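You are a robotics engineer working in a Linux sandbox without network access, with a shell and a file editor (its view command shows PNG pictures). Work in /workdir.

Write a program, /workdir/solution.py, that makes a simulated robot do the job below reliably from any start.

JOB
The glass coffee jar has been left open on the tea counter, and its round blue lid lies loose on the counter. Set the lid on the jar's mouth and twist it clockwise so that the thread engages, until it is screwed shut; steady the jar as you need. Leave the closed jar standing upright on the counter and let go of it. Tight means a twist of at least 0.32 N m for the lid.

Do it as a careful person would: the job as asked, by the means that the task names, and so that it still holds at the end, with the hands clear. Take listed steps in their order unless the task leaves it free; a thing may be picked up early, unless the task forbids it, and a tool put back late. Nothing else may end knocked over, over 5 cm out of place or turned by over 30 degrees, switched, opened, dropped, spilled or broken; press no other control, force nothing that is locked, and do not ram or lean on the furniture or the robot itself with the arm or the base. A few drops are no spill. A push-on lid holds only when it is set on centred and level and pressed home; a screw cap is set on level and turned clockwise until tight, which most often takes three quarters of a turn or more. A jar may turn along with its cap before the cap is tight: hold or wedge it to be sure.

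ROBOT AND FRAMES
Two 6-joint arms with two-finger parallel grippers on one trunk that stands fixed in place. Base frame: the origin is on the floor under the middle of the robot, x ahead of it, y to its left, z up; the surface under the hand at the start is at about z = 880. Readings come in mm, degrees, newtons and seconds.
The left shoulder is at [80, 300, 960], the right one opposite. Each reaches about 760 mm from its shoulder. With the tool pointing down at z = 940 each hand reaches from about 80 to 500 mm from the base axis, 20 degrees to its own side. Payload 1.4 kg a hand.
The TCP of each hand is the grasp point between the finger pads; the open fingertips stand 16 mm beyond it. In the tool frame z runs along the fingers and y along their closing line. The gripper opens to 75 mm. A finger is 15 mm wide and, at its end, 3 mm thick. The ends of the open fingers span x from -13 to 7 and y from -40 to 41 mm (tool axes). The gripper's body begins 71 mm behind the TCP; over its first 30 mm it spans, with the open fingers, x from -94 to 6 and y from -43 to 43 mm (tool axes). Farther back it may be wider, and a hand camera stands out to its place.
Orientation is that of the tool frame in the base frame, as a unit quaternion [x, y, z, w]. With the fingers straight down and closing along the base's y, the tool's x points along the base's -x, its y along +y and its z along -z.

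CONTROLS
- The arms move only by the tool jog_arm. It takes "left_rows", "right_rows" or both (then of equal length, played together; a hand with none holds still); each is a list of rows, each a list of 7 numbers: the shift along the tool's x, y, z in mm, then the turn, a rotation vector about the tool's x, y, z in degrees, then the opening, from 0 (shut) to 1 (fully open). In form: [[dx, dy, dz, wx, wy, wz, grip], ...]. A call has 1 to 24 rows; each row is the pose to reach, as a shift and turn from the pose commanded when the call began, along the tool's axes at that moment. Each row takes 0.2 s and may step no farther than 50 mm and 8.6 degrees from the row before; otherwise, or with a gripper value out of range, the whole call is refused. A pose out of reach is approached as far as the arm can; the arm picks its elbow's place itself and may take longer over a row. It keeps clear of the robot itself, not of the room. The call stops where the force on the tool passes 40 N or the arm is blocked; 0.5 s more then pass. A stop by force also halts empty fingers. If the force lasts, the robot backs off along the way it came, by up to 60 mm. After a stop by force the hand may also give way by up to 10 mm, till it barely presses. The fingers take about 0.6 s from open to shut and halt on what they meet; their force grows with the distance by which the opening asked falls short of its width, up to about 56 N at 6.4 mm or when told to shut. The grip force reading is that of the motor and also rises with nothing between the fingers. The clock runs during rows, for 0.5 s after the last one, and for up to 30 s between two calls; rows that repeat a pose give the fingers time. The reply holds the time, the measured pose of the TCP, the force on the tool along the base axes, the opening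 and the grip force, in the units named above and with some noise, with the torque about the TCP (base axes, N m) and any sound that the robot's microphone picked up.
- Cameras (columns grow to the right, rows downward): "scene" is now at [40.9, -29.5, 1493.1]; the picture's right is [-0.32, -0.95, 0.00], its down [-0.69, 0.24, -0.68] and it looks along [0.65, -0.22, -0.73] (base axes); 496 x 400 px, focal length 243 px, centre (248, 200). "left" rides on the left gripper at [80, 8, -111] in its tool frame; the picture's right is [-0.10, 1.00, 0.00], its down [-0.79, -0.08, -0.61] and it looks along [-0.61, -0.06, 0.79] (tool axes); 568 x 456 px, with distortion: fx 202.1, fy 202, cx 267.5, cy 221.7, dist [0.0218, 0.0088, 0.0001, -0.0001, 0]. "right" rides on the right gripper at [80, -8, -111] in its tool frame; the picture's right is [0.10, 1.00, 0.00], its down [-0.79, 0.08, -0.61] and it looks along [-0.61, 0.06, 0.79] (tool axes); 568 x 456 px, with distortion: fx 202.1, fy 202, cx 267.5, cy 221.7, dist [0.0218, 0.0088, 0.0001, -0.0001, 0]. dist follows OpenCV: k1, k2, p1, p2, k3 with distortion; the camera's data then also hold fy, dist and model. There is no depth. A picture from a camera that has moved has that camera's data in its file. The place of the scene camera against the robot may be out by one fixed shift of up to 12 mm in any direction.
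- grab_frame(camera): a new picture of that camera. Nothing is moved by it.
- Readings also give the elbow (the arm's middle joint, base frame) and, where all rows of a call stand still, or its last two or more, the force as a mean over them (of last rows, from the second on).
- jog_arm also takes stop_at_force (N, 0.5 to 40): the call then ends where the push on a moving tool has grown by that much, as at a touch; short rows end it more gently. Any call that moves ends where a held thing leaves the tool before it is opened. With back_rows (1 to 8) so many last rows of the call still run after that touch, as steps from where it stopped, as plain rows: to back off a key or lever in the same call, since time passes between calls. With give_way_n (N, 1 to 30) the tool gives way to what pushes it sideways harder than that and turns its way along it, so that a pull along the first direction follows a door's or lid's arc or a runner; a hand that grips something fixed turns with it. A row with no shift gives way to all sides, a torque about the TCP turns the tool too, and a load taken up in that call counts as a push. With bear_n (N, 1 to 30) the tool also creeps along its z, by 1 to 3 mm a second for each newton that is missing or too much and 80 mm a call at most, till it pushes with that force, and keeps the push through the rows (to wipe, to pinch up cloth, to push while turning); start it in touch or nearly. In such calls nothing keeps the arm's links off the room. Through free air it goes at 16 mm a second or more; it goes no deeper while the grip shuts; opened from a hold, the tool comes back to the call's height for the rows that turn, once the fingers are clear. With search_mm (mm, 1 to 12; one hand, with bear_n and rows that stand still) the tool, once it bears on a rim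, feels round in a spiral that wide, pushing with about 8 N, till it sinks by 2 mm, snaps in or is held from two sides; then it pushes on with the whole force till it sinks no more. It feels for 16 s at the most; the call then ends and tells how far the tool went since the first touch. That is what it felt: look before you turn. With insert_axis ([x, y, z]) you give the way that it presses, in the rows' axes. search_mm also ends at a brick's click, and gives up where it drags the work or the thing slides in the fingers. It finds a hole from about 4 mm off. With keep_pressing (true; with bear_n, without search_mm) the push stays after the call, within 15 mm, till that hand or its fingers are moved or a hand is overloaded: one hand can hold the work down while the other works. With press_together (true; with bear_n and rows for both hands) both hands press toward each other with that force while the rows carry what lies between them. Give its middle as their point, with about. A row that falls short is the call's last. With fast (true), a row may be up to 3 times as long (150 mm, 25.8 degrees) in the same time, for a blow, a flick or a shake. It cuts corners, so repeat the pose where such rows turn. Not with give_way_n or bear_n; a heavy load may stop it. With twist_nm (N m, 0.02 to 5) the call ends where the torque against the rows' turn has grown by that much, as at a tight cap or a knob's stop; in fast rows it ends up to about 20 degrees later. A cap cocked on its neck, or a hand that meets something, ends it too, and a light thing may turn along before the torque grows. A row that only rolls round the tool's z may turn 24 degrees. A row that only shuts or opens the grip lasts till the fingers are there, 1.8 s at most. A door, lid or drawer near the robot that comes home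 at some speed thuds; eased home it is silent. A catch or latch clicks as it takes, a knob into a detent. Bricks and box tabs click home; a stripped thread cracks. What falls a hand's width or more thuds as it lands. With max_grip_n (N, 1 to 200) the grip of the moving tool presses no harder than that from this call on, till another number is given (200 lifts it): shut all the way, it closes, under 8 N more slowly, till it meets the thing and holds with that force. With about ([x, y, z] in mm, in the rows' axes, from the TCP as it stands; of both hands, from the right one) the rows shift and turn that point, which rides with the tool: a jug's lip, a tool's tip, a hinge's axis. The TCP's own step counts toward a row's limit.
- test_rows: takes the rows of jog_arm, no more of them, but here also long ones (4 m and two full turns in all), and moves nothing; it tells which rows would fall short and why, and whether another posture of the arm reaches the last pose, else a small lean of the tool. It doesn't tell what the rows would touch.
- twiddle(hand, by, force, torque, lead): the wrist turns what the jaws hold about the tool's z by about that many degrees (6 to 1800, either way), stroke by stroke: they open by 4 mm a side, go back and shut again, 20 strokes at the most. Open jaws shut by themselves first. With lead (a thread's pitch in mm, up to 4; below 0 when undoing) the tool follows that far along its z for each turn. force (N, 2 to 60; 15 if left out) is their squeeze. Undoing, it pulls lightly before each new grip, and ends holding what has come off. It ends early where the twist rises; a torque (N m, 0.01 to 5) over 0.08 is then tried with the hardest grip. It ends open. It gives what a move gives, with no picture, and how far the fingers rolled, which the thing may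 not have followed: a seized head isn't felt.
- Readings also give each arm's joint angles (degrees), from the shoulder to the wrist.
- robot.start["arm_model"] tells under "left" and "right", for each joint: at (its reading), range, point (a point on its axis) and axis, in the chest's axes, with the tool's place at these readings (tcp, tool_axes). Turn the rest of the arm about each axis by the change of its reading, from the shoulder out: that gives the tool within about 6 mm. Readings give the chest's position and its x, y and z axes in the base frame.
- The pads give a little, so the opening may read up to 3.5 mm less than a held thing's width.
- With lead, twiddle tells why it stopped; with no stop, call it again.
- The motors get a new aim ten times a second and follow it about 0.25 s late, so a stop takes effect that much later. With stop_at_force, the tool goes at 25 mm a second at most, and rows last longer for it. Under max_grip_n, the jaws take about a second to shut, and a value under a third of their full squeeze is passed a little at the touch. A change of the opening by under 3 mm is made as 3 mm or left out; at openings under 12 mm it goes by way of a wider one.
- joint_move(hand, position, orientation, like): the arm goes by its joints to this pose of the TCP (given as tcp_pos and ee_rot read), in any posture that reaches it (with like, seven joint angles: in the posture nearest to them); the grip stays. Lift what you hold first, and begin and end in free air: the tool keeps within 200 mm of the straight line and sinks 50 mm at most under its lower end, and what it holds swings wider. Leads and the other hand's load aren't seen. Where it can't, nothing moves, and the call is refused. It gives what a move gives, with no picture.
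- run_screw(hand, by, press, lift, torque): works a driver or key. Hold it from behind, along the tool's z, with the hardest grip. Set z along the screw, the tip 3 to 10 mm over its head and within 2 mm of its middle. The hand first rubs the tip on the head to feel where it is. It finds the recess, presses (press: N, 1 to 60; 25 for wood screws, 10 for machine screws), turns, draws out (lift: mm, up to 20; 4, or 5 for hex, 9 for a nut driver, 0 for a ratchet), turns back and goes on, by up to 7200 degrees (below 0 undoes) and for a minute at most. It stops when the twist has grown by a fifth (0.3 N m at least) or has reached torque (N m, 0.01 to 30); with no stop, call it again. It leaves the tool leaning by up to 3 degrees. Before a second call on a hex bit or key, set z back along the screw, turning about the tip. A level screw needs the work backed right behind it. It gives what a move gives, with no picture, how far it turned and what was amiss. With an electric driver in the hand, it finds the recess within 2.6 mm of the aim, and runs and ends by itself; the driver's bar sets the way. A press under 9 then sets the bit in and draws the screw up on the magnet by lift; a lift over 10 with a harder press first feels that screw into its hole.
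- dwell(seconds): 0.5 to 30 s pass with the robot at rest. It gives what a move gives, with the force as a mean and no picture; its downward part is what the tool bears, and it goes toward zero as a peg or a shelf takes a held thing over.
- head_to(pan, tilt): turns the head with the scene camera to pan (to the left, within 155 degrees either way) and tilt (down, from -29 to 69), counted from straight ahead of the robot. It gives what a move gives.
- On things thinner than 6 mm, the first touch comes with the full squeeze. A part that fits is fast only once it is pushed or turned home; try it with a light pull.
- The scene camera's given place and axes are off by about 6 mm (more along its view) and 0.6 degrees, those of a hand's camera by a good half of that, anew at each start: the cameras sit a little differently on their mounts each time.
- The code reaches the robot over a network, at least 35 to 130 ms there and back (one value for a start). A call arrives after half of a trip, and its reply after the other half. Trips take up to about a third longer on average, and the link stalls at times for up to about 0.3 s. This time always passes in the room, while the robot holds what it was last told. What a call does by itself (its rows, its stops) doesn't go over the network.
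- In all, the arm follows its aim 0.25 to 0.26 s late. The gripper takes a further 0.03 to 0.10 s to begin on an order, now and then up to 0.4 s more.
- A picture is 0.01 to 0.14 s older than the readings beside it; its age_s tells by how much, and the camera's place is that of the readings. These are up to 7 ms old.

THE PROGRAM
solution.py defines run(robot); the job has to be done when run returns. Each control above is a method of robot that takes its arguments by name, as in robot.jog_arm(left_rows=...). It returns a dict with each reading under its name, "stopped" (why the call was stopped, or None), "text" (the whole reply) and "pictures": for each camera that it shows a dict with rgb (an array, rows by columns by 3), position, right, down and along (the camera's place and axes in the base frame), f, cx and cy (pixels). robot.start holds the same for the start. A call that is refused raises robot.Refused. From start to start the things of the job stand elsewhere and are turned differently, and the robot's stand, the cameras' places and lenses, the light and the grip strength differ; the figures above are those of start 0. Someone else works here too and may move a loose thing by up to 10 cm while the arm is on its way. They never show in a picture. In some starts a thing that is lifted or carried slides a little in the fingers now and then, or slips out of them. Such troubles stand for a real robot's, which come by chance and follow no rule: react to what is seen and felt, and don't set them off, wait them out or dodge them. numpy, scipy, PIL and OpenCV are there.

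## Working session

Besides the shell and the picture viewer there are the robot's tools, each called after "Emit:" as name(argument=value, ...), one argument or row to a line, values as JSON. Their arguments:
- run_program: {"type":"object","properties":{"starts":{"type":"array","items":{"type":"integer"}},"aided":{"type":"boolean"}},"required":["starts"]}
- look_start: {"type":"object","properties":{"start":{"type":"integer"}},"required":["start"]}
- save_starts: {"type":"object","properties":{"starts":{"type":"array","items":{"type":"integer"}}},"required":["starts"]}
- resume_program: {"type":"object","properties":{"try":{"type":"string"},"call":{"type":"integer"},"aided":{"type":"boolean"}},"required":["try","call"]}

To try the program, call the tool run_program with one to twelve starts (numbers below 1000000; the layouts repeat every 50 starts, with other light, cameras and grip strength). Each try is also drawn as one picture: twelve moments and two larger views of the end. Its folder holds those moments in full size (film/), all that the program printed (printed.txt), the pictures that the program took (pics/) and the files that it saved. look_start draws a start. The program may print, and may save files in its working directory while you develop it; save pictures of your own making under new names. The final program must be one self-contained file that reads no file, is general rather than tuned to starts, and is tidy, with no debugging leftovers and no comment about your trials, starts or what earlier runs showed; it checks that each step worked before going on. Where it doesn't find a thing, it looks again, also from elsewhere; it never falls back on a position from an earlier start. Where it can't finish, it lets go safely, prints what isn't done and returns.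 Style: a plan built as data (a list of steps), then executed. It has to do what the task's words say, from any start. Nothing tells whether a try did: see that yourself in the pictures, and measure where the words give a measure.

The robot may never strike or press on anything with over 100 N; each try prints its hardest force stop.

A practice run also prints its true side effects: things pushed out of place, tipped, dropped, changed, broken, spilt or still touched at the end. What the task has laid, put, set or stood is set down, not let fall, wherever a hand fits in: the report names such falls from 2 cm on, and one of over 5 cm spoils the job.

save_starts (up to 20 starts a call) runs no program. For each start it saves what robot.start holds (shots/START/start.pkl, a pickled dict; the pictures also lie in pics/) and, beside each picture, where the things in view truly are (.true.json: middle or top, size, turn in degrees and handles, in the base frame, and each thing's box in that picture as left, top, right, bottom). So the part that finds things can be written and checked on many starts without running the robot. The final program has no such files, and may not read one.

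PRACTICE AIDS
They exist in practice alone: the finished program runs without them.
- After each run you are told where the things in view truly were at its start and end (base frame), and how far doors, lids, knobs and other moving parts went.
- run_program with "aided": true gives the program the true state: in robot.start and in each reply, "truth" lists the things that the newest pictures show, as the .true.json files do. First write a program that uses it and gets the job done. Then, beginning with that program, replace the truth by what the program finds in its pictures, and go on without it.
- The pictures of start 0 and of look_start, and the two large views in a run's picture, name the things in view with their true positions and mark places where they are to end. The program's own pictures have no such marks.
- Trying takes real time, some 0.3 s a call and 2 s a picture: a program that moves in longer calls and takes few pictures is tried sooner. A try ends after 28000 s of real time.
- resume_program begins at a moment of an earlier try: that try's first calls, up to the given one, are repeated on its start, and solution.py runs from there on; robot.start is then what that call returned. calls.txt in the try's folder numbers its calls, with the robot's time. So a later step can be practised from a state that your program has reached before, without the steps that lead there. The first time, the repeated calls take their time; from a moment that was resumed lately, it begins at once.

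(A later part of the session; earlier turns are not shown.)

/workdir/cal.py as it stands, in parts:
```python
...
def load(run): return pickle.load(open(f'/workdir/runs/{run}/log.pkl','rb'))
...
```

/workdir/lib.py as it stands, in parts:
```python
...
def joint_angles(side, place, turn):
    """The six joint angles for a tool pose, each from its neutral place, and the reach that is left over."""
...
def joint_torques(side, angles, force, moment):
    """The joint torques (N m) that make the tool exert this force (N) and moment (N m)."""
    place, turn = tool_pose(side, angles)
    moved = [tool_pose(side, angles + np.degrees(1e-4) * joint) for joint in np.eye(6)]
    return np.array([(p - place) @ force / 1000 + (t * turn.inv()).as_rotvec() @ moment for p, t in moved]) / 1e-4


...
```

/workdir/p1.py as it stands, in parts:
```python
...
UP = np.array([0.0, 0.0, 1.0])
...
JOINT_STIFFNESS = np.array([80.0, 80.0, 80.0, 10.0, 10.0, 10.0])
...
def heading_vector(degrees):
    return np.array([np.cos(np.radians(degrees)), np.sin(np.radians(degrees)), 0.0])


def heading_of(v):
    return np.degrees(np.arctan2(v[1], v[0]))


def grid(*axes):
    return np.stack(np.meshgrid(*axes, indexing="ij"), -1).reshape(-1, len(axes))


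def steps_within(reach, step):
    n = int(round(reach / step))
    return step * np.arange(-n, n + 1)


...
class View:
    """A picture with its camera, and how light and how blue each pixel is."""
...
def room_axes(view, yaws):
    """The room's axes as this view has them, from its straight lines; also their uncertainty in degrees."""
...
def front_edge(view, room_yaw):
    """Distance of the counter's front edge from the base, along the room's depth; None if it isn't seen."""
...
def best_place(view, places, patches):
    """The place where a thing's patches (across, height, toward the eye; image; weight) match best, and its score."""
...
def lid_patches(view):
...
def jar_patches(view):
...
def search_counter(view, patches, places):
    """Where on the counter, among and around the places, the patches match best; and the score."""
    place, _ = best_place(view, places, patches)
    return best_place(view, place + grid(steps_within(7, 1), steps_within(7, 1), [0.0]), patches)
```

View /workdir/start0/pics/000_scene.png

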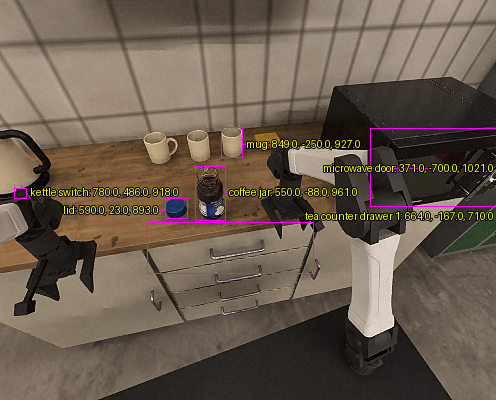

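View /workdir/runs/018_start0/film.png

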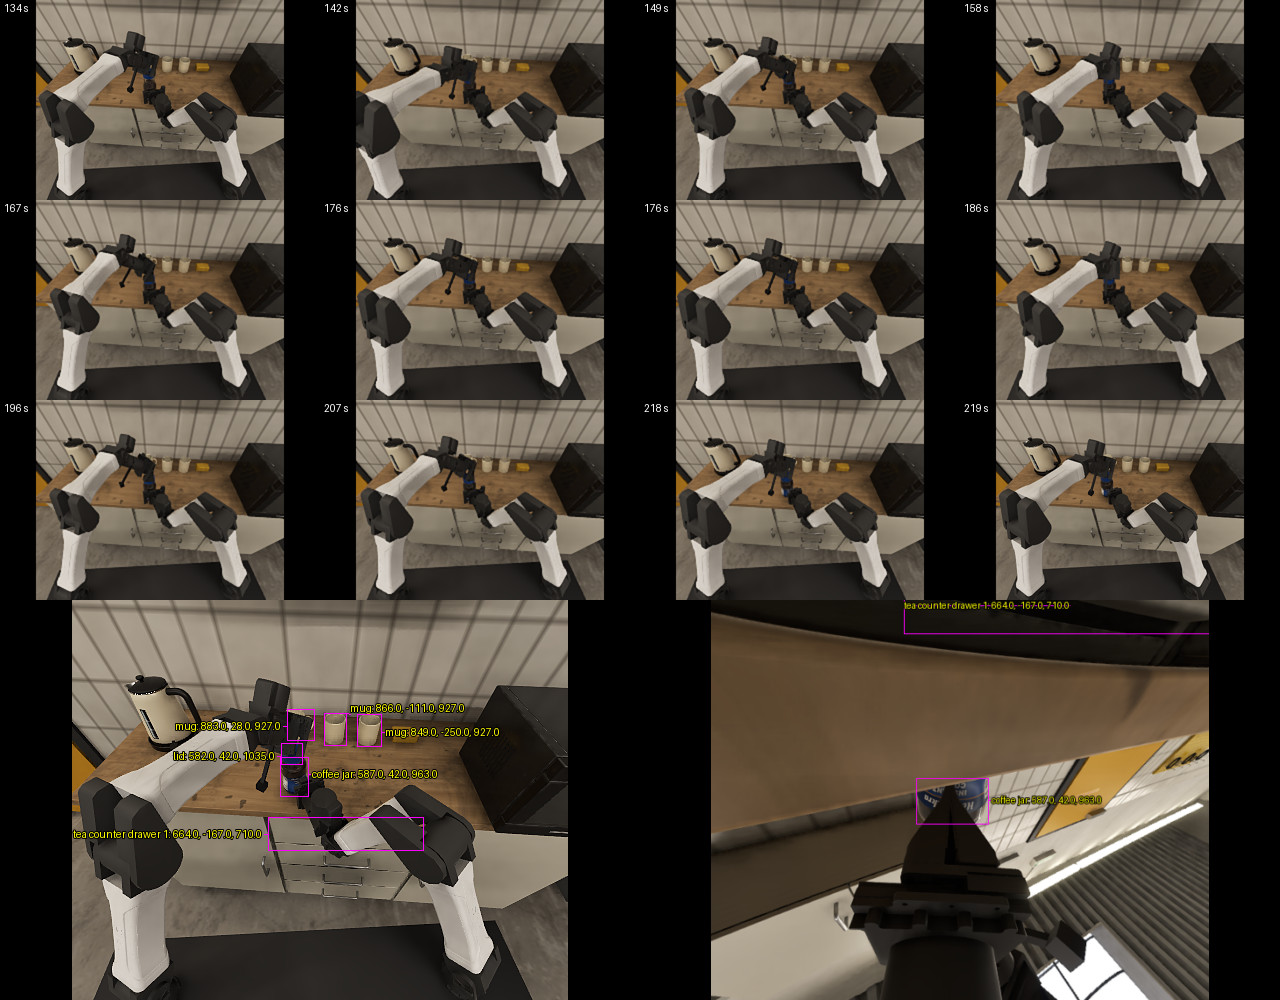

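```bash
cd /workdir && cat runs/007_start0/printed.txt | cut -c1-260; cat x4.py; cat runs/008_start0/printed.txt | cut -c1-260
```

```text
STEP clear_the_view
  done call 4 t 7.3 gaps 75.0 75.0 jar [550, -88, 961] y-63 t0 lid [590, 23, 893] y-7 t0
STEP survey
  done call 6 t 8.6 gaps 75.0 75.0 jar [550, -88, 961] y-63 t0 lid [590, 23, 893] y-7 t0
STEP grip_neck
   fit 0 right 105 [550.6 -83.4 884.9] sd [0.9 0.5 0.7] q 0.70 tcp [ 469.9 -131.6 1029.5] jar [550, -88, 961] y-63 t0 lid [590, 23, 893] y-7 t0
   fit 1 right 105 [547.8 -85.6 886.2] sd [0.6 0.3 0.7] q 0.57 tcp [ 499.6 -104.3 1037. ] jar [550, -88, 961] y-63 t0 lid [590, 23, 893] y-7 t0
  done call 13 t 19.9 gaps 75.0 58.7 jar [550, -87, 962] y-62 t0 lid [590, 23, 893] y-7 t0
STEP make_room_for_lid
  done call 31 t 40.1 gaps 75.0 58.7 jar [530, -118, 962] y-63 t0 lid [590, 23, 893] y-7 t0
STEP pick_lid
   fit 2 left 50 [588.3  14.8 890.9] sd [0.8 0.6 0.4] q 1.00 tcp [543.7  56.9 955.6] jar [530, -118, 962] y-63 t0 lid [590, 23, 893] y-7 t0
   fit 3 left 50 [587.2  15.6 893.5] sd [0.7 0.4 0.3] q 1.00 tcp [560.6  28.7 934.4] jar [530, -118, 961] y-63 t0 lid [590, 23, 893] y-7 t0
   fit 4 left 50 [588.4  17.2 893.2] sd [0.7 0.6 0.2] q 0.62 tcp [583.7  18.  911.4] jar [530, -118, 962] y-63 t0 lid [590, 23, 893] y-7 t0
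  done call 49 t 61.8 gaps 64.0 58.7 jar [530, -118, 961] y-63 t0 lid [562, 200, 936] y10 t1
STEP bring_jar
   jog 50 right 2 [526.6, -116.9, 1039.7] F [-5.2, -2.2, -5.3] M [0.18, -0.23, 0.07] 58.7 jar [528, -119, 962] y-63 t0 lid [561, 200, 936] y10 t1
   jog 51 right 3 [524.1, -119.5, 1040.7] F [-6.1, -2.6, -5.4] M [0.16, -0.17, 0.02] 58.7 jar [523, -121, 962] y-63 t1 lid [561, 200, 936] y10 t1
   jog 52 right 3 [523.0, -118.5, 1041.4] F [3.0, 1.1, -3.0] M [0.04, 0.12, -0.01] 58.7 jar [522, -122, 962] y-63 t2 lid [561, 200, 936] y10 t1
   jog 53 right 2 [525.6, -119.8, 1043.1] F [-3.8, -1.1, -4.4] M [0.04, -0.01, 0.02] 58.7 jar [524, -121, 964] y-63 t1 lid [561, 200, 936] y10 t1
   jog 54 right 2 [529.1, -118.4, 1041.4] F [-4.4, -1.6, -6.3] M [-0.05, 0.08, 0.02] 58.7 jar [528, -120, 962] y-63 t1 lid [561, 200, 936] y10 t1
   jog 55 right 2 [533.4, -116.1, 1049.0] F [-0.3, -1.2, -3.9] M [-0.02, 0.08, 0.02] 58.7 jar [535, -117, 969] y-63 t1 lid [561, 200, 936] y10 t1
   jog 56 right 1 [533.1, -117.0, 1048.5] F [-7.5, -2.3, -10.0] M [0.06, -0.19, 0.03] 58.7 jar [534, -117, 969] y-63 t1 lid [561, 200, 936] y10 t1
   jog 57 right 1 [532.3, -115.2, 1048.7] F [0.0, 0.5, -4.4] M [0.01, 0.01, 0.08] 58.7 jar [534, -117, 969] y-63 t1 lid [561, 200, 936] y10 t1
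   jog 58 right 1 [532.6, -116.5, 1048.8] F [-2.2, -0.4, -7.4] M [0.06, -0.08, 0.01] 58.7 jar [534, -117, 969] y-63 t1 lid [561, 200, 936] y10 t1
   jog 59 right 1 [532.5, -116.8, 1048.6] F [-1.2, -0.4, -8.0] M [0.03, -0.03, 0.01] 58.7 jar [533, -118, 968] y-63 t1 lid [561, 200, 936] y10 t1
   jog 60 right 5 [536.0, -74.5, 1054.8] F [-6.9, -4.3, -10.0] M [0.06, -0.03, 0.0] 58.7 jar [538, -77, 975] y-60 t1 lid [561, 200, 936] y10 t1
   jog 61 right 5 [542.9, -28.5, 1050.4] F [-3.4, -3.1, -4.9] M [0.03, -0.04, 0.0] 58.7 jar [546, -31, 971] y-56 t1 lid [561, 200, 936] y10 t1
   jog 62 right 5 [545.2, 17.2, 1049.7] F [-6.1, -4.1, -7.9] M [0.07, -0.13, 0.03] 58.7 jar [548, 14, 969] y-51 t1 lid [561, 200, 936] y10 t1
   jog 63 right 1 [546.0, 17.4, 1048.1] F [2.5, 1.5, -2.4] M [-0.05, 0.06, -0.02] 58.7 jar [549, 14, 967] y-51 t1 lid [561, 200, 936] y10 t1
   jog 64 right 1 [546.2, 17.1, 1047.1] F [0.9, 0.7, -3.2] M [-0.02, 0.04, -0.04] 58.7 jar [549, 14, 967] y-51 t1 lid [561, 200, 936] y10 t1
   jog 65 right 1 [546.2, 15.9, 1045.0] F [3.8, 2.0, -2.4] M [-0.05, 0.1, -0.07] 58.7 jar [548, 14, 964] y-51 t0 lid [561, 200, 936] y10 t1
   jog 66 right 1 [546.1, 16.6, 1044.9] F [-0.3, -0.2, -3.7] M [-0.04, 0.06, -0.01] 58.7 jar [548, 14, 964] y-51 t0 lid [561, 200, 936] y10 t1
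   jog 67 right 1 [545.9, 16.7, 1045.3] F [3.0, 1.8, -2.5] M [-0.02, 0.04, -0.02] 58.7 jar [548, 14, 964] y-51 t0 lid [561, 200, 936] y10 t1
   jog 68 right 1 [546.1, 17.2, 1042.8] F [2.3, 0.7, -2.6] M [0.0, 0.03, -0.03] 58.7 jar [548, 15, 962] y-51 t1 lid [561, 200, 936] y10 t1
   jog 69 right 15 [546.7, 18.4, 1040.4] F [4.3, 1.9, 0.4] M [0.02, 0.04, 0.06] 58.7 jar [550, 16, 962] y-51 t0 lid [561, 200, 936] y10 t1
   jog 70 right 2 [544.8, 16.7, 1037.1] F [1.0, -0.1, -0.6] M [0.08, -0.07, -0.02] 74.9 jar [550, 16, 961] y-51 t0 lid [561, 200, 936] y10 t1
   jog 71 right 9 [461.1, -36.6, 1032.9] F [5.3, 3.2, 1.5] M [-0.04, 0.07, -0.02] 74.9 jar [550, 16, 961] y-51 t0 lid [561, 200, 936] y10 t1
  done call 71 t 88.9 gaps 64.0 74.9 jar [550, 16, 961] y-51 t0 lid [561, 200, 936] y10 t1
STEP face_waist
   fit 5 right 105 [536.2  15.8 890.7] sd [0.8 0.3 0.6] q 0.63 tcp [ 450.3  -14.4 1015.2] jar [550, 16, 961] y-51 t0 lid [561, 200, 936] y10 t1
   fit 6 right 105 [535.5  16.8 887.3] sd [1.2 0.4 1.6] q 0.47 tcp [450.2 -11.9 946.4] jar [550, 16, 961] y-51 t0 lid [561, 200, 936] y10 t1
  done call 78 t 96.4 gaps 64.0 74.9 jar [550, 16, 961] y-51 t0 lid [561, 200, 936] y10 t1
STEP hover_lid
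   fit 7 left 105 [540.8  12.6 897. ] sd [0.6 0.5 1.1] q 0.44 tcp [ 514.8   39.2 1085.7] jar [550, 16, 961] y-51 t0 lid [522, 43, 1068] y-9 t1
   fit 8 left 105 [540.2  12.3 898.4] sd [0.7 0.5 1.4] q 0.33 tcp [ 537.8   14.9 1086.6] jar [550, 16, 961] y-51 t0 lid [545, 19, 1068] y-10 t1
  done call 83 t 103.9 gaps 64.0 74.9 jar [550, 16, 961] y-51 t0 lid [545, 19, 1068] y-10 t1
def T(n): return np.array(DEV['truth'][n]['centre'])
def body(robot):
    job=restore(robot,'/workdir/runs/007_start0/state_hover_lid.pkl')
    DEV['verbose']=True
    r,l=job.right,job.left
    print('room yaw',job.room_yaw,'edge',job.edge)
    h=job.room_yaw+WAIST_HEADING; turn=tool_turn(h,90); a=heading_vector(h)
    foot=np.array([546.7,18.4,887.3]); 
    v=job.jar_by_right-foot; foot=foot+0.5*(v-(v@a)*a)*FLAT
    for back in (60,40,25,WAIST_GRIP_DEPTH):
        r.settle(foot-back*a+WAIST_GRIP_HEIGHT*UP,turn)
        view=r.look(job.room_yaw)
        find_outline(view,lambda at: jar_outline(view.eye,at),foot,(8,8,10))
    r.grip(0.0)
    r.look(job.room_yaw)
    save(job,'waist')
    print('waist done',DEV['calls'])
    turn=tool_turn(job.lid_heading,LID_LEAN)
    for k in range(3):
        l.look(job.room_yaw)
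        d=(T('coffee jar')-T('lid'))*FLAT
        l.settle(l.place+d,turn,within=0.8)
    l.look(job.room_yaw)
    save(job,'aligned'); print('aligned',DEV['calls'])
    p=l.place
    for k in range(1,9):
        l.nudge(p-4*k*UP,turn,step=3.0,loaded=k>1)
    l.look(job.room_yaw)
    save(job,'down'); print('down',DEV['calls'])
    robot.grab_frame(camera='scene')
def run(robot): dev_run(robot,body)
room yaw -6.8551459480829235 edge 495.0
   jog 84 right 8 [488.1, 1.5, 942.2] F [-2.7, -1.2, 1.1] M [0.04, -0.02, -0.04] 74.9 jar [550, 16, 961] y-51 t0 lid [545, 19, 1068] y-10 t1
   jog 85 right 2 [490.5, -0.1, 944.1] F [-2.7, -0.5, 2.9] M [-0.08, 0.09, -0.01] 74.9 jar [550, 16, 961] y-51 t0 lid [545, 19, 1068] y-10 t1
   jog 86 right 2 [488.9, 1.5, 943.4] F [2.1, 1.3, -0.7] M [0.01, -0.02, 0.01] 74.9 jar [550, 16, 961] y-51 t0 lid [545, 19, 1068] y-10 t1
   fit 0 right 105 [552.7  19.  898.6] sd [1.  0.4 1.9] q 0.55 tcp [489.2   1.3 943. ] jar [550, 16, 961] y-51 t0 lid [545, 19, 1068] y-10 t1
   jog 88 right 5 [508.3, 7.0, 945.6] F [-3.0, -1.1, 1.8] M [0.07, -0.02, -0.05] 74.9 jar [550, 16, 961] y-51 t0 lid [545, 19, 1068] y-10 t1
   jog 89 right 1 [507.4, 7.7, 942.7] F [0.3, 0.2, 4.4] M [-0.01, 0.09, 0.03] 74.9 jar [550, 16, 961] y-51 t0 lid [545, 19, 1068] y-10 t1
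   jog 90 right 2 [508.5, 6.1, 942.5] F [-1.1, 0.8, -2.6] M [0.12, -0.09, -0.08] 74.9 jar [550, 16, 961] y-51 t0 lid [545, 19, 1068] y-10 t1
   fit 1 right 105 [552.9  17.1 901.5] sd [1.2 0.5 2.7] q 0.35 tcp [508.3   5.9 942.1] jar [550, 16, 961] y-51 t0 lid [545, 19, 1068] y-10 t1
   jog 92 right 3 [523.5, 11.1, 947.3] F [-2.5, -1.2, 2.2] M [0.06, 0.01, -0.11] 74.9 jar [551, 17, 961] y-49 t0 lid [545, 19, 1068] y-10 t1
   jog 93 right 2 [522.7, 12.0, 944.6] F [1.0, 0.6, 1.2] M [0.04, -0.1, -0.01] 74.9 jar [551, 18, 961] y-49 t0 lid [545, 19, 1068] y-10 t1
   jog 94 right 3 [523.1, 10.4, 941.7] F [0.7, 0.5, -0.6] M [-0.03, -0.03, -0.03] 74.9 jar [551, 18, 961] y-49 t0 lid [545, 19, 1068] y-10 t1
   jog 95 right 2 [521.7, 12.8, 943.2] F [0.8, -0.3, 2.0] M [-0.07, 0.04, 0.01] 74.9 jar [551, 18, 961] y-49 t0 lid [545, 19, 1068] y-10 t1
   jog 96 right 2 [522.2, 11.7, 943.0] F [-0.9, -0.4, -2.5] M [0.09, -0.08, -0.04] 74.9 jar [551, 18, 961] y-49 t0 lid [545, 19, 1068] y-10 t1
   fit 2 right 105 [550.9  21.  883.4] sd [1.  0.6 1.9] q 0.24 tcp [522.5  11.  943. ] jar [551, 18, 961] y-49 t0 lid [545, 19, 1068] y-10 t1
   jog 98 right 4 [538.0, 17.0, 945.6] F [-2.2, -0.8, -0.3] M [0.04, -0.04, -0.12] 74.9 jar [559, 24, 962] y-45 t0 lid [545, 19, 1068] y-10 t1
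   jog 99 right 1 [539.1, 17.2, 945.4] F [-3.7, -1.7, 2.9] M [-0.01, 0.04, -0.08] 74.9 jar [560, 24, 961] y-45 t0 lid [545, 19, 1068] y-10 t1
   jog 100 right 2 [538.1, 18.7, 945.4] F [2.3, 2.7, 0.1] M [-0.04, 0.08, 0.02] 75.0 jar [561, 24, 961] y-45 t0 lid [545, 19, 1068] y-10 t1
   jog 101 right 3 [539.0, 18.0, 945.8] F [-2.0, -0.3, 0.9] M [0.0, -0.07, 0.01] 74.9 jar [561, 24, 961] y-45 t0 lid [545, 19, 1068] y-10 t1
   jog 102 right 1 [539.4, 17.2, 945.7] F [2.3, 1.9, -0.7] M [-0.02, -0.06, -0.04] 74.9 jar [561, 24, 961] y-45 t0 lid [545, 19, 1068] y-10 t1
   jog 103 right 1 [538.7, 18.2, 945.6] F [1.8, 1.2, -0.2] M [0.03, 0.05, 0.0] 74.9 jar [561, 24, 961] y-45 t0 lid [545, 19, 1068] y-10 t1
   fit 3 right 105 [559.6  26.2 889.3] sd [1.  0.5 3.3] q 0.15 tcp [538.6  18.  945.8] jar [561, 24, 961] y-45 t0 lid [545, 19, 1068] y-10 t1
   jog 105 right 2 [538.8, 18.0, 945.6] F [2.8, 2.0, 1.1] M [-0.05, 0.02, -0.02] 73.9 jar [561, 24, 961] y-45 t0 lid [545, 19, 1068] y-10 t1
waist done 106
   jog 108 left 4 [553.2, 19.5, 1086.7] F [-6.5, 2.0, -4.5] M [-0.04, -0.02, 0.03] 64.0 jar [561, 24, 961] y-45 t0 lid [559, 21, 1069] y-9 t0
   jog 110 left 2 [555.6, 21.6, 1083.7] F [8.8, -5.9, 5.2] M [-0.01, 0.07, 0.0] 64.0 jar [561, 24, 961] y-45 t0 lid [561, 23, 1064] y-10 t0
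   jog 111 left 2 [554.1, 20.7, 1083.5] F [-5.7, 3.5, -6.7] M [-0.04, -0.1, -0.05] 64.0 jar [561, 24, 961] y-45 t0 lid [560, 23, 1064] y-10 t0
   jog 112 left 1 [555.5, 22.1, 1092.3] F [-0.3, -1.4, -2.3] M [0.02, 0.0, 0.06] 64.0 jar [561, 24, 961] y-45 t0 lid [561, 23, 1073] y-10 t1
   jog 113 left 1 [555.5, 21.7, 1088.9] F [-1.3, 0.1, -1.4] M [0.01, -0.05, -0.02] 64.0 jar [561, 24, 961] y-45 t0 lid [561, 23, 1070] y-9 t1
   jog 114 left 2 [554.2, 22.7, 1087.6] F [-5.2, 1.9, -2.1] M [-0.03, 0.05, 0.03] 64.0 jar [561, 24, 961] y-45 t0 lid [559, 24, 1069] y-10 t0
   jog 115 left 1 [555.5, 22.3, 1088.4] F [1.6, -1.5, 2.3] M [0.05, 0.07, -0.07] 64.0 jar [561, 24, 961] y-45 t0 lid [561, 24, 1070] y-9 t1
aligned 117
   jog 118 left 2 [554.9, 21.0, 1083.5] F [1.6, -1.9, 1.5] M [-0.01, 0.0, 0.01] 64.0 jar [561, 24, 961] y-45 t0 lid [561, 24, 1064] y-9 t0
   jog 119 left 2 [555.6, 21.7, 1077.7] F [10.0, -5.4, 4.8] M [0.05, 0.05, -0.03] 64.0 jar [561, 24, 961] y-45 t0 lid [561, 23, 1058] y-9 t0
   jog 120 left 1 [555.8, 22.0, 1075.4] F [7.2, -4.0, 3.9] M [0.03, 0.13, 0.05] 64.0 jar [561, 24, 961] y-45 t0 lid [561, 23, 1056] y-9 t0
   jog 121 left 1 [554.6, 20.8, 1075.9] F [9.4, -4.6, 4.8] M [0.1, 0.11, -0.08] 64.0 jar [561, 24, 961] y-45 t0 lid [561, 24, 1056] y-9 t1
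   jog 122 left 3 [555.3, 21.6, 1075.6] F [4.7, -2.7, 4.3] M [0.06, 0.09, 0.01] 64.0 jar [561, 24, 962] y-45 t0 lid [561, 24, 1057] y-9 t1
   jog 123 left 4 [555.3, 21.5, 1075.2] F [2.7, -1.3, 5.3] M [0.08, 0.16, 0.02] 64.0 jar [561, 24, 962] y-44 t0 lid [561, 23, 1057] y-9 t2
   jog 124 left 5 [556.4, 21.6, 1075.0] F [1.0, -2.5, 7.0] M [0.11, 0.18, 0.03] 64.0 jar [561, 24, 962] y-44 t0 lid [562, 23, 1058] y-9 t3
   jog 125 left 7 [558.5, 20.2, 1075.2] F [2.8, -2.1, 10.9] M [0.27, 0.39, 0.0] 64.0 jar [563, 23, 962] y-44 t1 lid [564, 22, 1059] y-9 t4
down 126
```

```bash
cd /workdir && cat > t17.py <<'E'
from cal import *
import sys
np.set_printoptions(precision=2,suppress=True,linewidth=220,sign=' ',floatmode='fixed')
M=pickle.load(open(f'runs/{sys.argv[1]}/moves.pkl','rb'))
for side in sys.argv[2:]:
    last=None
    for m in M:
        if m['side']!=side: continue
        rd=m['rd']; q=joint_angles(side,np.array(rd[side+'_tcp_pos']),Rot.from_quat(rd[side+'_ee_rot']))[0]
        a=joint_angles(side,m['aim'],Rot.from_quat(m['aim_turn']))[0]
        tau=-joint_torques(side,q,np.array(rd[side+'_force']),np.array(rd[side+'_moment']))
        if last is not None: print('%3d %-10s'%(m['call'],m['step'][:10]),'dq',' '.join('%6.2f'%x for x in q-last),'lag',a-q,'byF',np.degrees(tau/JOINT_STIFFNESS))
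        last=q
E
python3 t17.py 007_start0 left right
```

```text
Traceback (most recent call last):
  File "/workdir/t17.py", line 4, in <module>
    M=pickle.load(open(f'runs/{sys.argv[1]}/moves.pkl','rb'))
                  ~~~~^^^^^^^^^^^^^^^^^^^^^^^^^^^^^^^^^^^^^^
FileNotFoundError: [Errno 2] No such file or directory: 'runs/007_start0/moves.pkl'
```

```bash
cd /workdir && ls runs/*/moves.pkl; python3 t17.py 017_start0 left | head -60; sed -n 1,60p runs/018_start0/printed.txt | cut -c1-200; tail -5 runs/018_start0/calls.txt; cat t3.py | head -50
```

```text
runs/015_start0/moves.pkl
runs/016_start0/moves.pkl
runs/017_start0/moves.pkl
runs/018_start0/moves.pkl
119            dq  -0.02  -0.96   1.23  -1.24   0.03   0.14 lag [ 0.00 -0.90  0.36 -0.54  0.29  0.32] byF [ 0.33 -0.04  0.97  6.29  0.69  0.52]
120            dq  -0.04  -0.03   2.48  -2.26   0.06   0.10 lag [ 0.06 -0.38  0.32 -0.54  0.24  0.21] byF [ 0.18  0.60  1.04  4.99  0.57  0.46]
121            dq   0.05   0.11   0.19  -0.23  -0.02  -0.09 lag [ 0.21  1.00  0.17  0.83  0.19 -0.29] byF [ 0.12  0.31  0.12 -0.09  0.42 -0.09]
122            dq  -0.06   1.60  -0.85   0.14   0.22  -0.20 lag [ 0.09  1.01 -0.71  0.38  0.07 -0.10] byF [  0.11  -0.86  -2.00 -10.52   0.31  -0.24]
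123            dq  -0.02   7.62 -16.97  18.39  -0.29   0.65 lag [-0.08  0.87 -1.06  1.38  0.53  0.01] byF [ -0.02  -0.91  -1.83 -11.02   0.11   0.11]
124            dq  -0.03   0.29  -0.68   0.70   0.07  -0.55 lag [-0.13  0.22 -0.08  1.68  0.47 -0.03] byF [ 0.26 -0.61 -0.86 -4.46  0.39 -0.20]
125            dq   0.02   0.12  -0.26   0.28   0.00   0.15 lag [-0.07  0.15  0.47  1.69  0.49  0.43] byF [-0.15  0.28  0.47  3.01 -0.55 -0.03]
127            dq  -0.09   0.94  -8.30   5.92   0.10   0.12 lag [-0.06  0.91 -1.03  0.68  0.26  0.37] byF [  0.27  -1.77  -2.96 -18.42   0.83   0.05]
128            dq   0.69 -10.07  23.88 -22.47  -0.94   0.32 lag [ 0.11 -0.79  0.22 -0.33  0.16  0.14] byF [ 0.02  0.49  1.60  8.99 -0.18  0.14]
129            dq  -0.30  -0.16   0.17  -0.11   0.41  -0.57 lag [-0.04 -0.85 -0.68  0.15  0.26  0.04] byF [ 0.00 -1.03 -0.93 -3.31  0.04 -0.30]
130            dq   0.32  -0.10  -0.18   0.04  -0.25   0.19 lag [ 0.09 -0.80 -0.85  0.47  0.25  0.45] byF [ 0.31 -0.95 -0.43 -0.35  0.50  0.31]
131            dq  -0.34  -0.42   2.97  -3.22   0.30  -0.07 lag [-0.02 -0.27  0.20  0.18  0.21  0.52] byF [ 0.05  0.46  0.89  4.27  0.02  0.18]
132            dq   0.38   0.11  -0.08   0.34  -0.47   0.19 lag [ 0.04  1.11 -0.10  1.70  0.42  0.34] byF [-0.14  0.11 -0.81 -5.16 -0.38  0.14]
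133            dq  -0.22   0.80  -1.08   0.33  -0.07  -0.13 lag [-0.21  1.93 -0.32  0.33  0.79  0.40] byF [ 0.01  0.86 -0.27 -4.18  0.07  0.10]
134            dq  -0.04   7.77 -17.09  17.80   0.21   0.21 lag [-0.25  1.67 -0.60  1.95  0.79  0.45] byF [  0.22  -0.49  -2.18 -15.42   0.88   0.78]
135            dq  -0.21   0.12  -0.20   0.15   0.05  -0.18 lag [-0.04  1.94 -0.09  2.80  0.77  0.64] byF [ 0.13  1.42  1.02  3.21  0.68  0.43]
136            dq   0.23   0.27  -0.48   0.57  -0.02   0.16 lag [ 0.17  2.06  0.69  3.22  0.81  0.49] byF [-0.20  1.61  1.07  2.56  0.26  0.55]
138            dq  -0.48   2.32  -9.32   7.70   0.91  -0.07 lag [-0.23  0.53 -0.19  0.07  0.36 -0.20] byF [-0.27  0.03  0.04  0.25 -0.38 -0.28]
139            dq  -0.29 -11.23  25.84 -23.37   0.33  -0.25 lag [-0.28 -0.65  0.01 -0.32  0.32 -0.27] byF [-0.46  0.31  1.60  9.44 -1.11 -0.51]
140            dq  -0.03   0.06  -0.39   0.42  -0.21   0.10 lag [-0.29 -0.80 -0.32 -0.01  0.17 -0.07] byF [-0.32 -0.84 -0.30  0.32 -0.87 -0.28]
141            dq   0.01  -0.02   0.03  -0.11   0.23  -0.11 lag [-0.02 -0.95  0.36 -0.63  0.19 -0.26] byF [ 0.10  0.01  1.30  8.30  0.25 -0.10]
142            dq   0.07  -0.15   0.13  -0.51  -0.37   0.06 lag [-0.09 -0.92 -0.14 -0.38  0.05  0.28] byF [-0.23 -0.31 -0.29 -1.21 -0.60 -0.26]
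143            dq  -0.04  -0.18   2.96  -2.84   0.15   0.06 lag [-0.28 -0.53  0.23 -0.07  0.41  0.10] byF [-0.07  0.18  1.32  7.67 -0.33  0.01]
144            dq  -0.03   0.01   0.02   0.06   0.00  -0.03 lag [-0.25  0.08 -0.17  1.73  0.42 -0.34] byF [-0.24  0.46  0.69  3.41 -0.48 -0.31]
145            dq  -0.02   1.18  -0.80  -0.31   0.19  -0.07 lag [-0.24  1.37 -0.66  1.00  0.24 -0.28] byF [-0.05  0.11 -0.71 -4.70 -0.05 -0.38]
146            dq  -0.05   7.86 -16.75  18.14   0.13   0.22 lag [-0.23  1.01 -1.19  2.20  0.22  0.21] byF [-0.19 -0.85 -1.33 -7.17 -0.62 -0.21]
147            dq  -0.05   0.24   0.08   0.01   0.02  -0.19 lag [-0.18  1.17 -0.97  3.18 -0.04 -0.19] byF [-0.23 -0.36 -0.54 -2.68 -0.60 -0.43]
148            dq   0.15   0.01  -0.23   0.42  -0.14   0.30 lag [-0.09  0.45 -0.43  3.75 -0.12  0.12] byF [-0.03 -0.41 -0.44 -1.47 -0.17  0.11]
150            dq   0.50   1.54  -9.49   7.09  -0.92   0.13 lag [ 0.10  1.08 -1.36  0.85  0.02  0.17] byF [  0.30  -0.77  -1.58 -10.65   0.70   0.51]
tw h -41.3 lagh -1.4 c [-0.3  2.1 -6.7] M 0.08 -0.05 gaps 64.0 73.5 rh 18.4 jar [560, 25, 962] y-44 t1 lid [560, 25, 1037] y-21 t1 127
tw h -53.1 lagh -2.0 c [ 0.3  2.6 -7.6] M 0.15 0.0 gaps 64.0 73.5 rh 18.3 jar [561, 25, 962] y-44 t0 lid [561, 25, 1036] y-33 t0 128
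tw h -64.7 lagh -2.5 c [ 1.7  3.3 -8.2] M 0.18 -0.02 gaps 64.0 73.5 rh 18.4 jar [561, 25, 962] y-44 t1 lid [562, 26, 1037] y-45 t1 129
open h -66.2 lagh -0.2 c [  2.2   0.3 -11.2] M -0.02 0.06 gaps 75.0 73.5 rh 18.4 jar [561, 25, 961] y-44 t0 lid [561, 25, 1036] y-45 t0 131
back h -2.4 lagh 0.7 c [-0.5  0.2 -1.3] M -0.05 -0.07 gaps 75.0 73.5 rh 18.4 jar [561, 25, 961] y-44 t0 lid [561, 25, 1036] y-45 t0 132
shut h -2.1 lagh 0.4 c [-0.5 -0.9 -1.5] M 0.04 0.03 gaps 64.8 73.3 rh 18.4 jar [561, 25, 962] y-44 t0 lid [561, 25, 1036] y-45 t0 133
tw h -13.3 lagh -0.3 c [ 0.9  1.2 -1.3] M 0.11 0.0 gaps 64.8 73.3 rh 18.3 jar [561, 25, 962] y-44 t0 lid [561, 25, 1036] y-56 t0 134
tw h -24.8 lagh -1.2 c [ 1.8  1.7 -0.6] M 0.11 -0.03 gaps 64.8 73.3 rh 18.4 jar [561, 25, 962] y-44 t1 lid [562, 25, 1036] y-68 t1 135
tw h -36.5 lagh -2.1 c [ 1.5  2.5 -1.7] M 0.13 -0.07 gaps 64.8 73.3 rh 18.3 jar [561, 25, 962] y-44 t1 lid [562, 25, 1036] y-80 t1 136
tw h -48.4 lagh -2.6 c [ 2.7  3.7 -1.7] M 0.07 -0.08 gaps 64.8 73.3 rh 18.4 jar [562, 25, 962] y-44 t2 lid [564, 26, 1036] y-92 t2 137
tw h -59.8 lagh -3.4 c [ 3.6  4.2 -2.4] M 0.09 -0.1 gaps 64.8 73.3 rh 18.4 jar [562, 25, 962] y-44 t2 lid [565, 26, 1036] y-104 t2 138
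open h -61.5 lagh -1.1 c [ 1.5  0.4 -0.5] M 0.05 -0.06 gaps 74.9 73.2 rh 18.2 jar [561, 25, 962] y-44 t0 lid [561, 24, 1036] y-104 t0 140
back h -2.3 lagh 0.6 c [-0.3  0.4  0.5] M -0.06 -0.06 gaps 74.9 73.2 rh 18.4 jar [561, 25, 962] y-44 t0 lid [561, 25, 1035] y-104 t0 141
shut h -2.1 lagh 0.4 c [-0.4 -0.7  0.1] M 0.0 -0.02 gaps 63.6 73.2 rh 18.5 jar [561, 25, 962] y-44 t0 lid [561, 25, 1035] y-104 t0 142
tw h -13.5 lagh -0.1 c [0.2 1.7 0.6] M 0.05 -0.04 gaps 63.6 73.2 rh 18.4 jar [561, 25, 962] y-44 t0 lid [561, 25, 1035] y-116 t0 143
tw h -25.4 lagh -0.6 c [1.6 2.  1.2] M 0.09 0.03 gaps 63.6 73.2 rh 18.4 jar [562, 25, 962] y-44 t1 lid [562, 25, 1035] y-128 t1 144
tw h -36.4 lagh -2.2 c [1.  2.7 0.2] M 0.11 -0.02 gaps 63.6 73.2 rh 18.4 jar [562, 25, 962] y-44 t1 lid [562, 25, 1035] y-139 t1 145
tw h -48.5 lagh -2.5 c [ 2.5  3.7 -0.2] M 0.11 -0.05 gaps 63.6 73.2 rh 18.4 jar [562, 25, 962] y-44 t1 lid [564, 26, 1036] y-151 t1 146
tw h -59.9 lagh -3.3 c [ 3.3  4.3 -1.1] M 0.13 -0.04 gaps 63.6 73.2 rh 18.4 jar [562, 25, 962] y-44 t2 lid [564, 26, 1036] y-163 t2 147
open h -61.6 lagh -1.3 c [ 1.  -0.4  1.3] M 0.02 -0.09 gaps 74.7 73.0 rh 18.3 jar [562, 25, 962] y-44 t0 lid [562, 25, 1035] y-163 t0 149
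back h -2.6 lagh 0.9 c [-0.3 -0.1 -0.4] M -0.11 -0.04 gaps 74.7 73.0 rh 18.4 jar [562, 25, 962] y-44 t0 lid [562, 25, 1035] y-163 t0 150
shut h -2.1 lagh 0.4 c [-0.4 -0.4  0. ] M -0.03 -0.07 gaps 64.6 73.0 rh 18.6 jar [561, 25, 962] y-43 t0 lid [561, 25, 1035] y-163 t0 151
tw h -13.2 lagh -0.4 c [0.3 1.9 0.3] M 0.11 -0.06 gaps 64.6 73.0 rh 18.5 jar [561, 25, 962] y-43 t0 lid [561, 25, 1035] y-174 t0 152
tw h -24.8 lagh -1.2 c [0.7 2.5 0.9] M 0.1 0.06 gaps 64.6 72.8 rh 18.6 jar [562, 25, 962] y-43 t0 lid [562, 25, 1035] y173 t0 153
tw h -36.4 lagh -2.1 c [1.7 3.2 0.1] M 0.13 -0.08 gaps 64.6 72.8 rh 18.6 jar [562, 25, 962] y-43 t1 lid [563, 26, 1035] y161 t1 154
tw h -48.0 lagh -3.0 c [2.7 4.1 0. ] M 0.08 -0.09 gaps 64.6 72.8 rh 18.6 jar [563, 26, 962] y-43 t1 lid [564, 26, 1035] y150 t2 155
tw h -59.7 lagh -3.5 c [ 4.   4.4 -1. ] M 0.1 -0.04 gaps 64.6 72.8 rh 18.6 jar [563, 25, 962] y-43 t2 lid [565, 26, 1035] y138 t2 156
open h -61.2 lagh -1.3 c [1.6 1.6 0.5] M -0.01 -0.03 gaps 74.7 72.6 rh 18.6 jar [562, 25, 962] y-43 t0 lid [562, 25, 1034] y138 t0 158
back h -2.4 lagh 0.7 c [-0.3  0.3 -0.7] M -0.09 -0.08 gaps 74.7 72.6 rh 18.6 jar [562, 25, 962] y-43 t0 lid [562, 25, 1034] y138 t0 159
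shut h -2.1 lagh 0.4 c [-0.2 -0.7 -0.1] M -0.03 -0.04 gaps 65.0 72.6 rh 18.6 jar [562, 25, 962] y-43 t0 lid [562, 25, 1034] y138 t0 160
tw h -13.1 lagh -0.5 c [0.6 1.9 0. ] M 0.12 -0.04 gaps 65.0 72.6 rh 18.6 jar [562, 25, 962] y-43 t0 lid [562, 25, 1034] y127 t0 161
tw h -24.8 lagh -1.1 c [1.1 2.6 0.3] M 0.13 -0.09 gaps 65.0 72.6 rh 18.6 jar [562, 25, 962] y-43 t1 lid [563, 25, 1034] y115 t1 162
tw h -36.4 lagh -2.1 c [ 2.5  3.7 -0.3] M 0.2 -0.15 gaps 65.0 72.6 rh 18.6 jar [563, 25, 962] y-43 t1 lid [564, 26, 1034] y103 t1 163
tw h -47.1 lagh -3.9 c [ 4.2  4.8 -0.5] M 0.39 -0.22 gaps 65.0 72.4 rh 18.4 jar [564, 26, 962] y-44 t2 lid [566, 26, 1035] y93 t2 164
tw h -58.6 lagh -4.6 c [ 6.8  5.6 -0.8] M 0.6 -0.44 gaps 65.0 72.0 rh 18.2 jar [565, 26, 963] y-45 t3 lid [568, 27, 1035] y81 t3 165
open h -61.5 lagh -1.2 c [ 0.8 -0.5  1. ] M 0.1 -0.05 gaps 75.0 71.6 rh 18.2 jar [563, 25, 961] y-45 t0 lid [563, 25, 1034] y82 t0 167
back h -2.3 lagh 0.6 c [-0.4  1.   0.3] M -0.09 -0.06 gaps 75.0 71.6 rh 18.2 jar [563, 25, 961] y-45 t0 lid [563, 25, 1034] y82 t0 168
shut h -1.9 lagh 0.2 c [-0.5  0.2  0.4] M -0.02 -0.08 gaps 64.6 71.6 rh 18.4 jar [563, 26, 962] y-45 t0 lid [563, 26, 1034] y82 t0 169
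tw h -11.3 lagh -2.3 c [3.1 3.6 1.7] M 0.79 -0.64 gaps 64.6 70.5 rh 17.3 jar [566, 25, 962] y-50 t1 lid [566, 27, 1034] y73 t1 170
   STOP jog_arm stopped in row 4 (right hand): the held thing left the tool; the commanded pose is now the measured one
   TEXT ['stopped in row 4 (right hand): the held thing left the tool; the commanded pose is now the measured one']
tw h -21.1 lagh 0.0 c [15.5 16.   3. ] M 0.15 -0.08 gaps 64.6 0.0 rh 18.1 jar [587, 42, 963] y-63 t4 lid [582, 42, 1035] y61 t4 171
Traceback (most recent call last):
  File "solution.py", line 723, in dev_run
    try: body(Spy(robot))
         ~~~~^^^^^^^^^^^^
  File "solution.py", line 737, in body
    l.follow([pose(hh-k*4) for k in (1,2,3)]+[pose(hh-12)],push=2.); rep('tw')
    ~~~~~~~~^^^^^^^^^^^^^^^^^^^^^^^^^^^^^^^^^^^^^^^^^^^^^^^^^^^^^^^
  File "solution.py", line 502, in follow
    return self.play(commands, **options)
           ~~~~~~~~~^^^^^^^^^^^^^^^^^^^^^
  File "solution.py", line 689, in play
    r = _play(self, poses, **k)
  File "solution.py", line 458, in play
    self.readings.update(self.robot.jog_arm(**{f"{self.side}_rows": rows}, **options))
                         ~~~~~~~~~~~~~~~~~~^^^^^^^^^^^^^^^^^^^^^^^^^^^^^^^^^^^^^^^^^^
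  File "solution.py", line 665, in f
    r = getattr(s._r, name)(**kw); DEV['calls'] += 1
167 210.0 s jog_arm
168 213.0 s jog_arm
169 214.7 s jog_arm
170 216.6 s jog_arm
171 218.3 s jog_arm
from vis import *
from rect import load
P='runs/003_start0/pics/'
ims=[]
for f in('003_right.png','005_right.png','008_right.png'):
    v=View(load(P+f));straighten(v,-6.9,own_mask(v.rgb.shape))
    ims.append(front(v,np.array([550,-88,884.])));print(v.pos)
cv2.imwrite('my/m.png',np.hstack(ims)[:,:,::-1])
```

```bash
cd /workdir && cat > t18.py <<'E'
from cal import *
import json,glob
# scene search on all shots with the new profile + what else stands on the counter
rows=[];others={}
for s in range(40):
    T={};allt=[]
    for f in glob.glob(f'shots/{s}/pics/*.true.json'):
        j=json.load(open(f))
        for t in (j if isinstance(j,list) else j.get('things',[])): T[t['name']]=t; allt.append(t)
    st=pickle.load(open(f'shots/{s}/start.pkl','rb')); view=View(st['pictures']['scene'])
    axes,d=room_axes(view,steps_within(30,1.5)); yaw=heading_of(axes[:,0])
    view.axes=Rot.from_euler("z",yaw,degrees=True).as_matrix()@axes.T@view.axes
    edge=front_edge(view,yaw); g=grid(np.arange(20,330,6),np.arange(-420,400,6))
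    P=np.outer(edge+g[:,0],heading_vector(yaw))+np.outer(g[:,1],heading_vector(yaw+90))+880*UP
    lid,ql=search_counter(view,lid_patches(view),P); jar,qj=search_counter(view,jar_patches(view),P)
    _,ql2=best_place(view,P[np.linalg.norm(P-lid,axis=1)>60],lid_patches(view)); _,qj2=best_place(view,P[np.linalg.norm(P-jar,axis=1)>70],jar_patches(view))
    print(s,'yaw %.1f %.2f edge %d'%(yaw,d,edge),(lid-T['lid']['centre'])[:2],'%.2f %.2f'%(ql,ql2),(jar-T['coffee jar']['centre'])[:2],'%.2f %.2f'%(qj,qj2))
    for t in allt:
        c=np.array(t['centre']); others.setdefault(t['name'],[]).append([c@heading_vector(yaw)-edge,c@heading_vector(yaw+90),c[2]])
for k,v in others.items(): print(k,np.min(v,0),np.max(v,0))
E
python3 t18.py
```

```text
0 yaw -6.9 0.13 edge 493 [14.2 -2.7] 0.92 0.38 [12.  -3.2] 0.88 0.48
1 yaw -3.3 0.13 edge 533 [5.8 4.4] 0.83 0.13 [0.  3.4] 0.77 0.41
2 yaw 2.2 0.16 edge 532 [ 7.3 -5.5] 0.85 0.09 [  4.2 -10.9] 0.73 0.39
3 yaw -4.1 0.16 edge 505 [19.3 -9.6] 0.93 0.10 [ 18.4 -11.1] 0.63 0.42
4 yaw 3.1 0.14 edge 501 [ 8.3 -6.9] 0.88 0.09 [  4.7 -13.7] 0.68 0.40
5 yaw 0.2 0.12 edge 539 [ 7.5 -2.3] 0.83 0.13 [ 8.1 -2.4] 0.77 0.39
6 yaw 0.9 0.12 edge 453 [4.  6.9] 0.86 0.28 [1.5 4.1] 0.75 0.38
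7 yaw 6.9 0.14 edge 477 [4.5 8. ] 0.86 0.23 [3.2 7.4] 0.76 0.37
8 yaw -5.6 0.13 edge 488 [5.8 1.1] 0.80 0.19 [-1.3 -4. ] 0.76 0.38
9 yaw 6.6 0.14 edge 480 [7.6 5.6] 0.89 0.24 [6.7 6.2] 0.80 0.40
10 yaw 0.5 0.13 edge 530 [17.3  8.6] 0.84 0.08 [18.1  2.3] 0.56 0.37
11 yaw 2.8 0.13 edge 555 [11.9  3.5] 0.93 0.39 [ 6.4 -5.4] 0.87 0.39
12 yaw 3.5 0.13 edge 487 [3.8 3.5] 0.90 0.36 [2.  0.2] 0.80 0.38
13 yaw 2.9 0.15 edge 456 [7.8 7.1] 0.83 0.06 [6.7 6.6] 0.58 0.40
14 yaw 2.2 0.17 edge 541 [ 9.  -0.6] 0.79 0.12 [1.9 1.1] 0.75 0.38
15 yaw 0.8 0.12 edge 465 [10.6  2. ] 0.94 0.10 [12.2 -5.2] 0.61 0.40
16 yaw 0.0 0.12 edge 479 [ 7.  -0.7] 0.88 0.20 [ 4.  -0.7] 0.78 0.39
17 yaw 2.9 0.14 edge 537 [22.  -7.4] 0.88 0.41 [ 13.  -16.4] 0.83 0.40
18 yaw 0.8 0.13 edge 488 [11.4 -4.6] 0.81 0.04 [ 8.9 -5.2] 0.67 0.38
19 yaw 4.8 0.13 edge 514 [12.4  4.9] 0.89 0.09 [11.9 -0.1] 0.74 0.39
20 yaw 7.1 0.14 edge 520 [12.7  4.1] 0.85 0.35 [11.2  0.9] 0.84 0.40
21 yaw -6.2 0.14 edge 545 [4.3 2.7] 0.85 0.27 [3.4 2.5] 0.81 0.48
22 yaw -2.6 0.14 edge 471 [9.8 1.1] 0.87 0.09 [ 7.8 -1.8] 0.65 0.40
23 yaw 2.7 0.15 edge 514 [ 4.6 -3.7] 0.77 0.36 [-1.9 -3.3] 0.80 0.37
24 yaw 6.3 0.14 edge 513 [16.8 -3.9] 0.86 0.22 [14.1 -7.1] 0.81 0.42
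25 yaw 1.8 0.14 edge 490 [-0.8  1.5] 0.83 0.29 [-4.   3.3] 0.78 0.38
26 yaw 0.7 0.13 edge 527 [17.5 10.2] 0.85 0.08 [18.   5.7] 0.56 0.39
27 yaw -3.7 0.13 edge 467 [ 6.5 -9.3] 0.90 0.18 [  3.5 -11.5] 0.84 0.41
28 yaw -2.2 0.14 edge 495 [7.4 2.9] 0.82 0.22 [ 4.6 -2.5] 0.75 0.39
29 yaw 3.3 0.14 edge 476 [18.   7.4] 0.89 0.07 [18.3 -3.5] 0.64 0.39
30 yaw -4.0 0.12 edge 471 [9.8 4.9] 0.83 0.36 [6.6 4.5] 0.80 0.40
31 yaw -4.2 0.12 edge 487 [-1.5 -3. ] 0.88 0.25 [-3.3 -4.9] 0.79 0.37
32 yaw -1.5 0.13 edge 516 [  4.  -11.4] 0.81 0.32 [-0.6 -9.8] 0.78 0.36
33 yaw -5.9 0.18 edge 537 [7.5 4. ] 0.80 0.14 [8.1 1.9] 0.74 0.36
34 yaw -6.1 0.14 edge 527 [ 7.2 -8.8] 0.88 0.10 [  5.3 -12.5] 0.68 0.42
35 yaw 4.1 0.16 edge 534 [17.4  3. ] 0.89 0.09 [15.5  1.4] 0.62 0.38
36 yaw -5.1 0.15 edge 468 [14.   2.2] 0.89 0.38 [11.4  2. ] 0.73 0.39
37 yaw -6.2 0.14 edge 546 [17.5 -1.3] 0.85 0.08 [11.6 -5.5] 0.69 0.53
38 yaw 6.2 0.14 edge 506 [ 9.  -1.8] 0.88 0.34 [ 7.7 -4. ] 0.82 0.39
39 yaw -2.6 0.14 edge 466 [9.5 4.5] 0.82 0.23 [6.3 0.5] 0.72 0.37
coffee jar [  15.8 -274.2  961. ] [ 82.9  14.3 961. ]
lid [ 84.5  28.  893. ] [103.8 129.6 893. ]
tea counter drawer 1 [ 181.6 -152.2  710. ] [199.2 -51.1 710. ]
microwave door [ -49.2 -714.2 1021. ] [ -27.7 -615.1 1021. ]
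kettle switch [208.4 510.3 918. ] [238.5 609.9 918. ]
mug [ 380.  -145.7  927. ] [390.6 271.1 927. ]
microwave turntable [ 119.8 -675.7  928. ] [ 134.4 -633.1  928. ]
kitchen sponge [ 393.3 -254.8  900. ] [ 393.6 -252.8  900. ]
```

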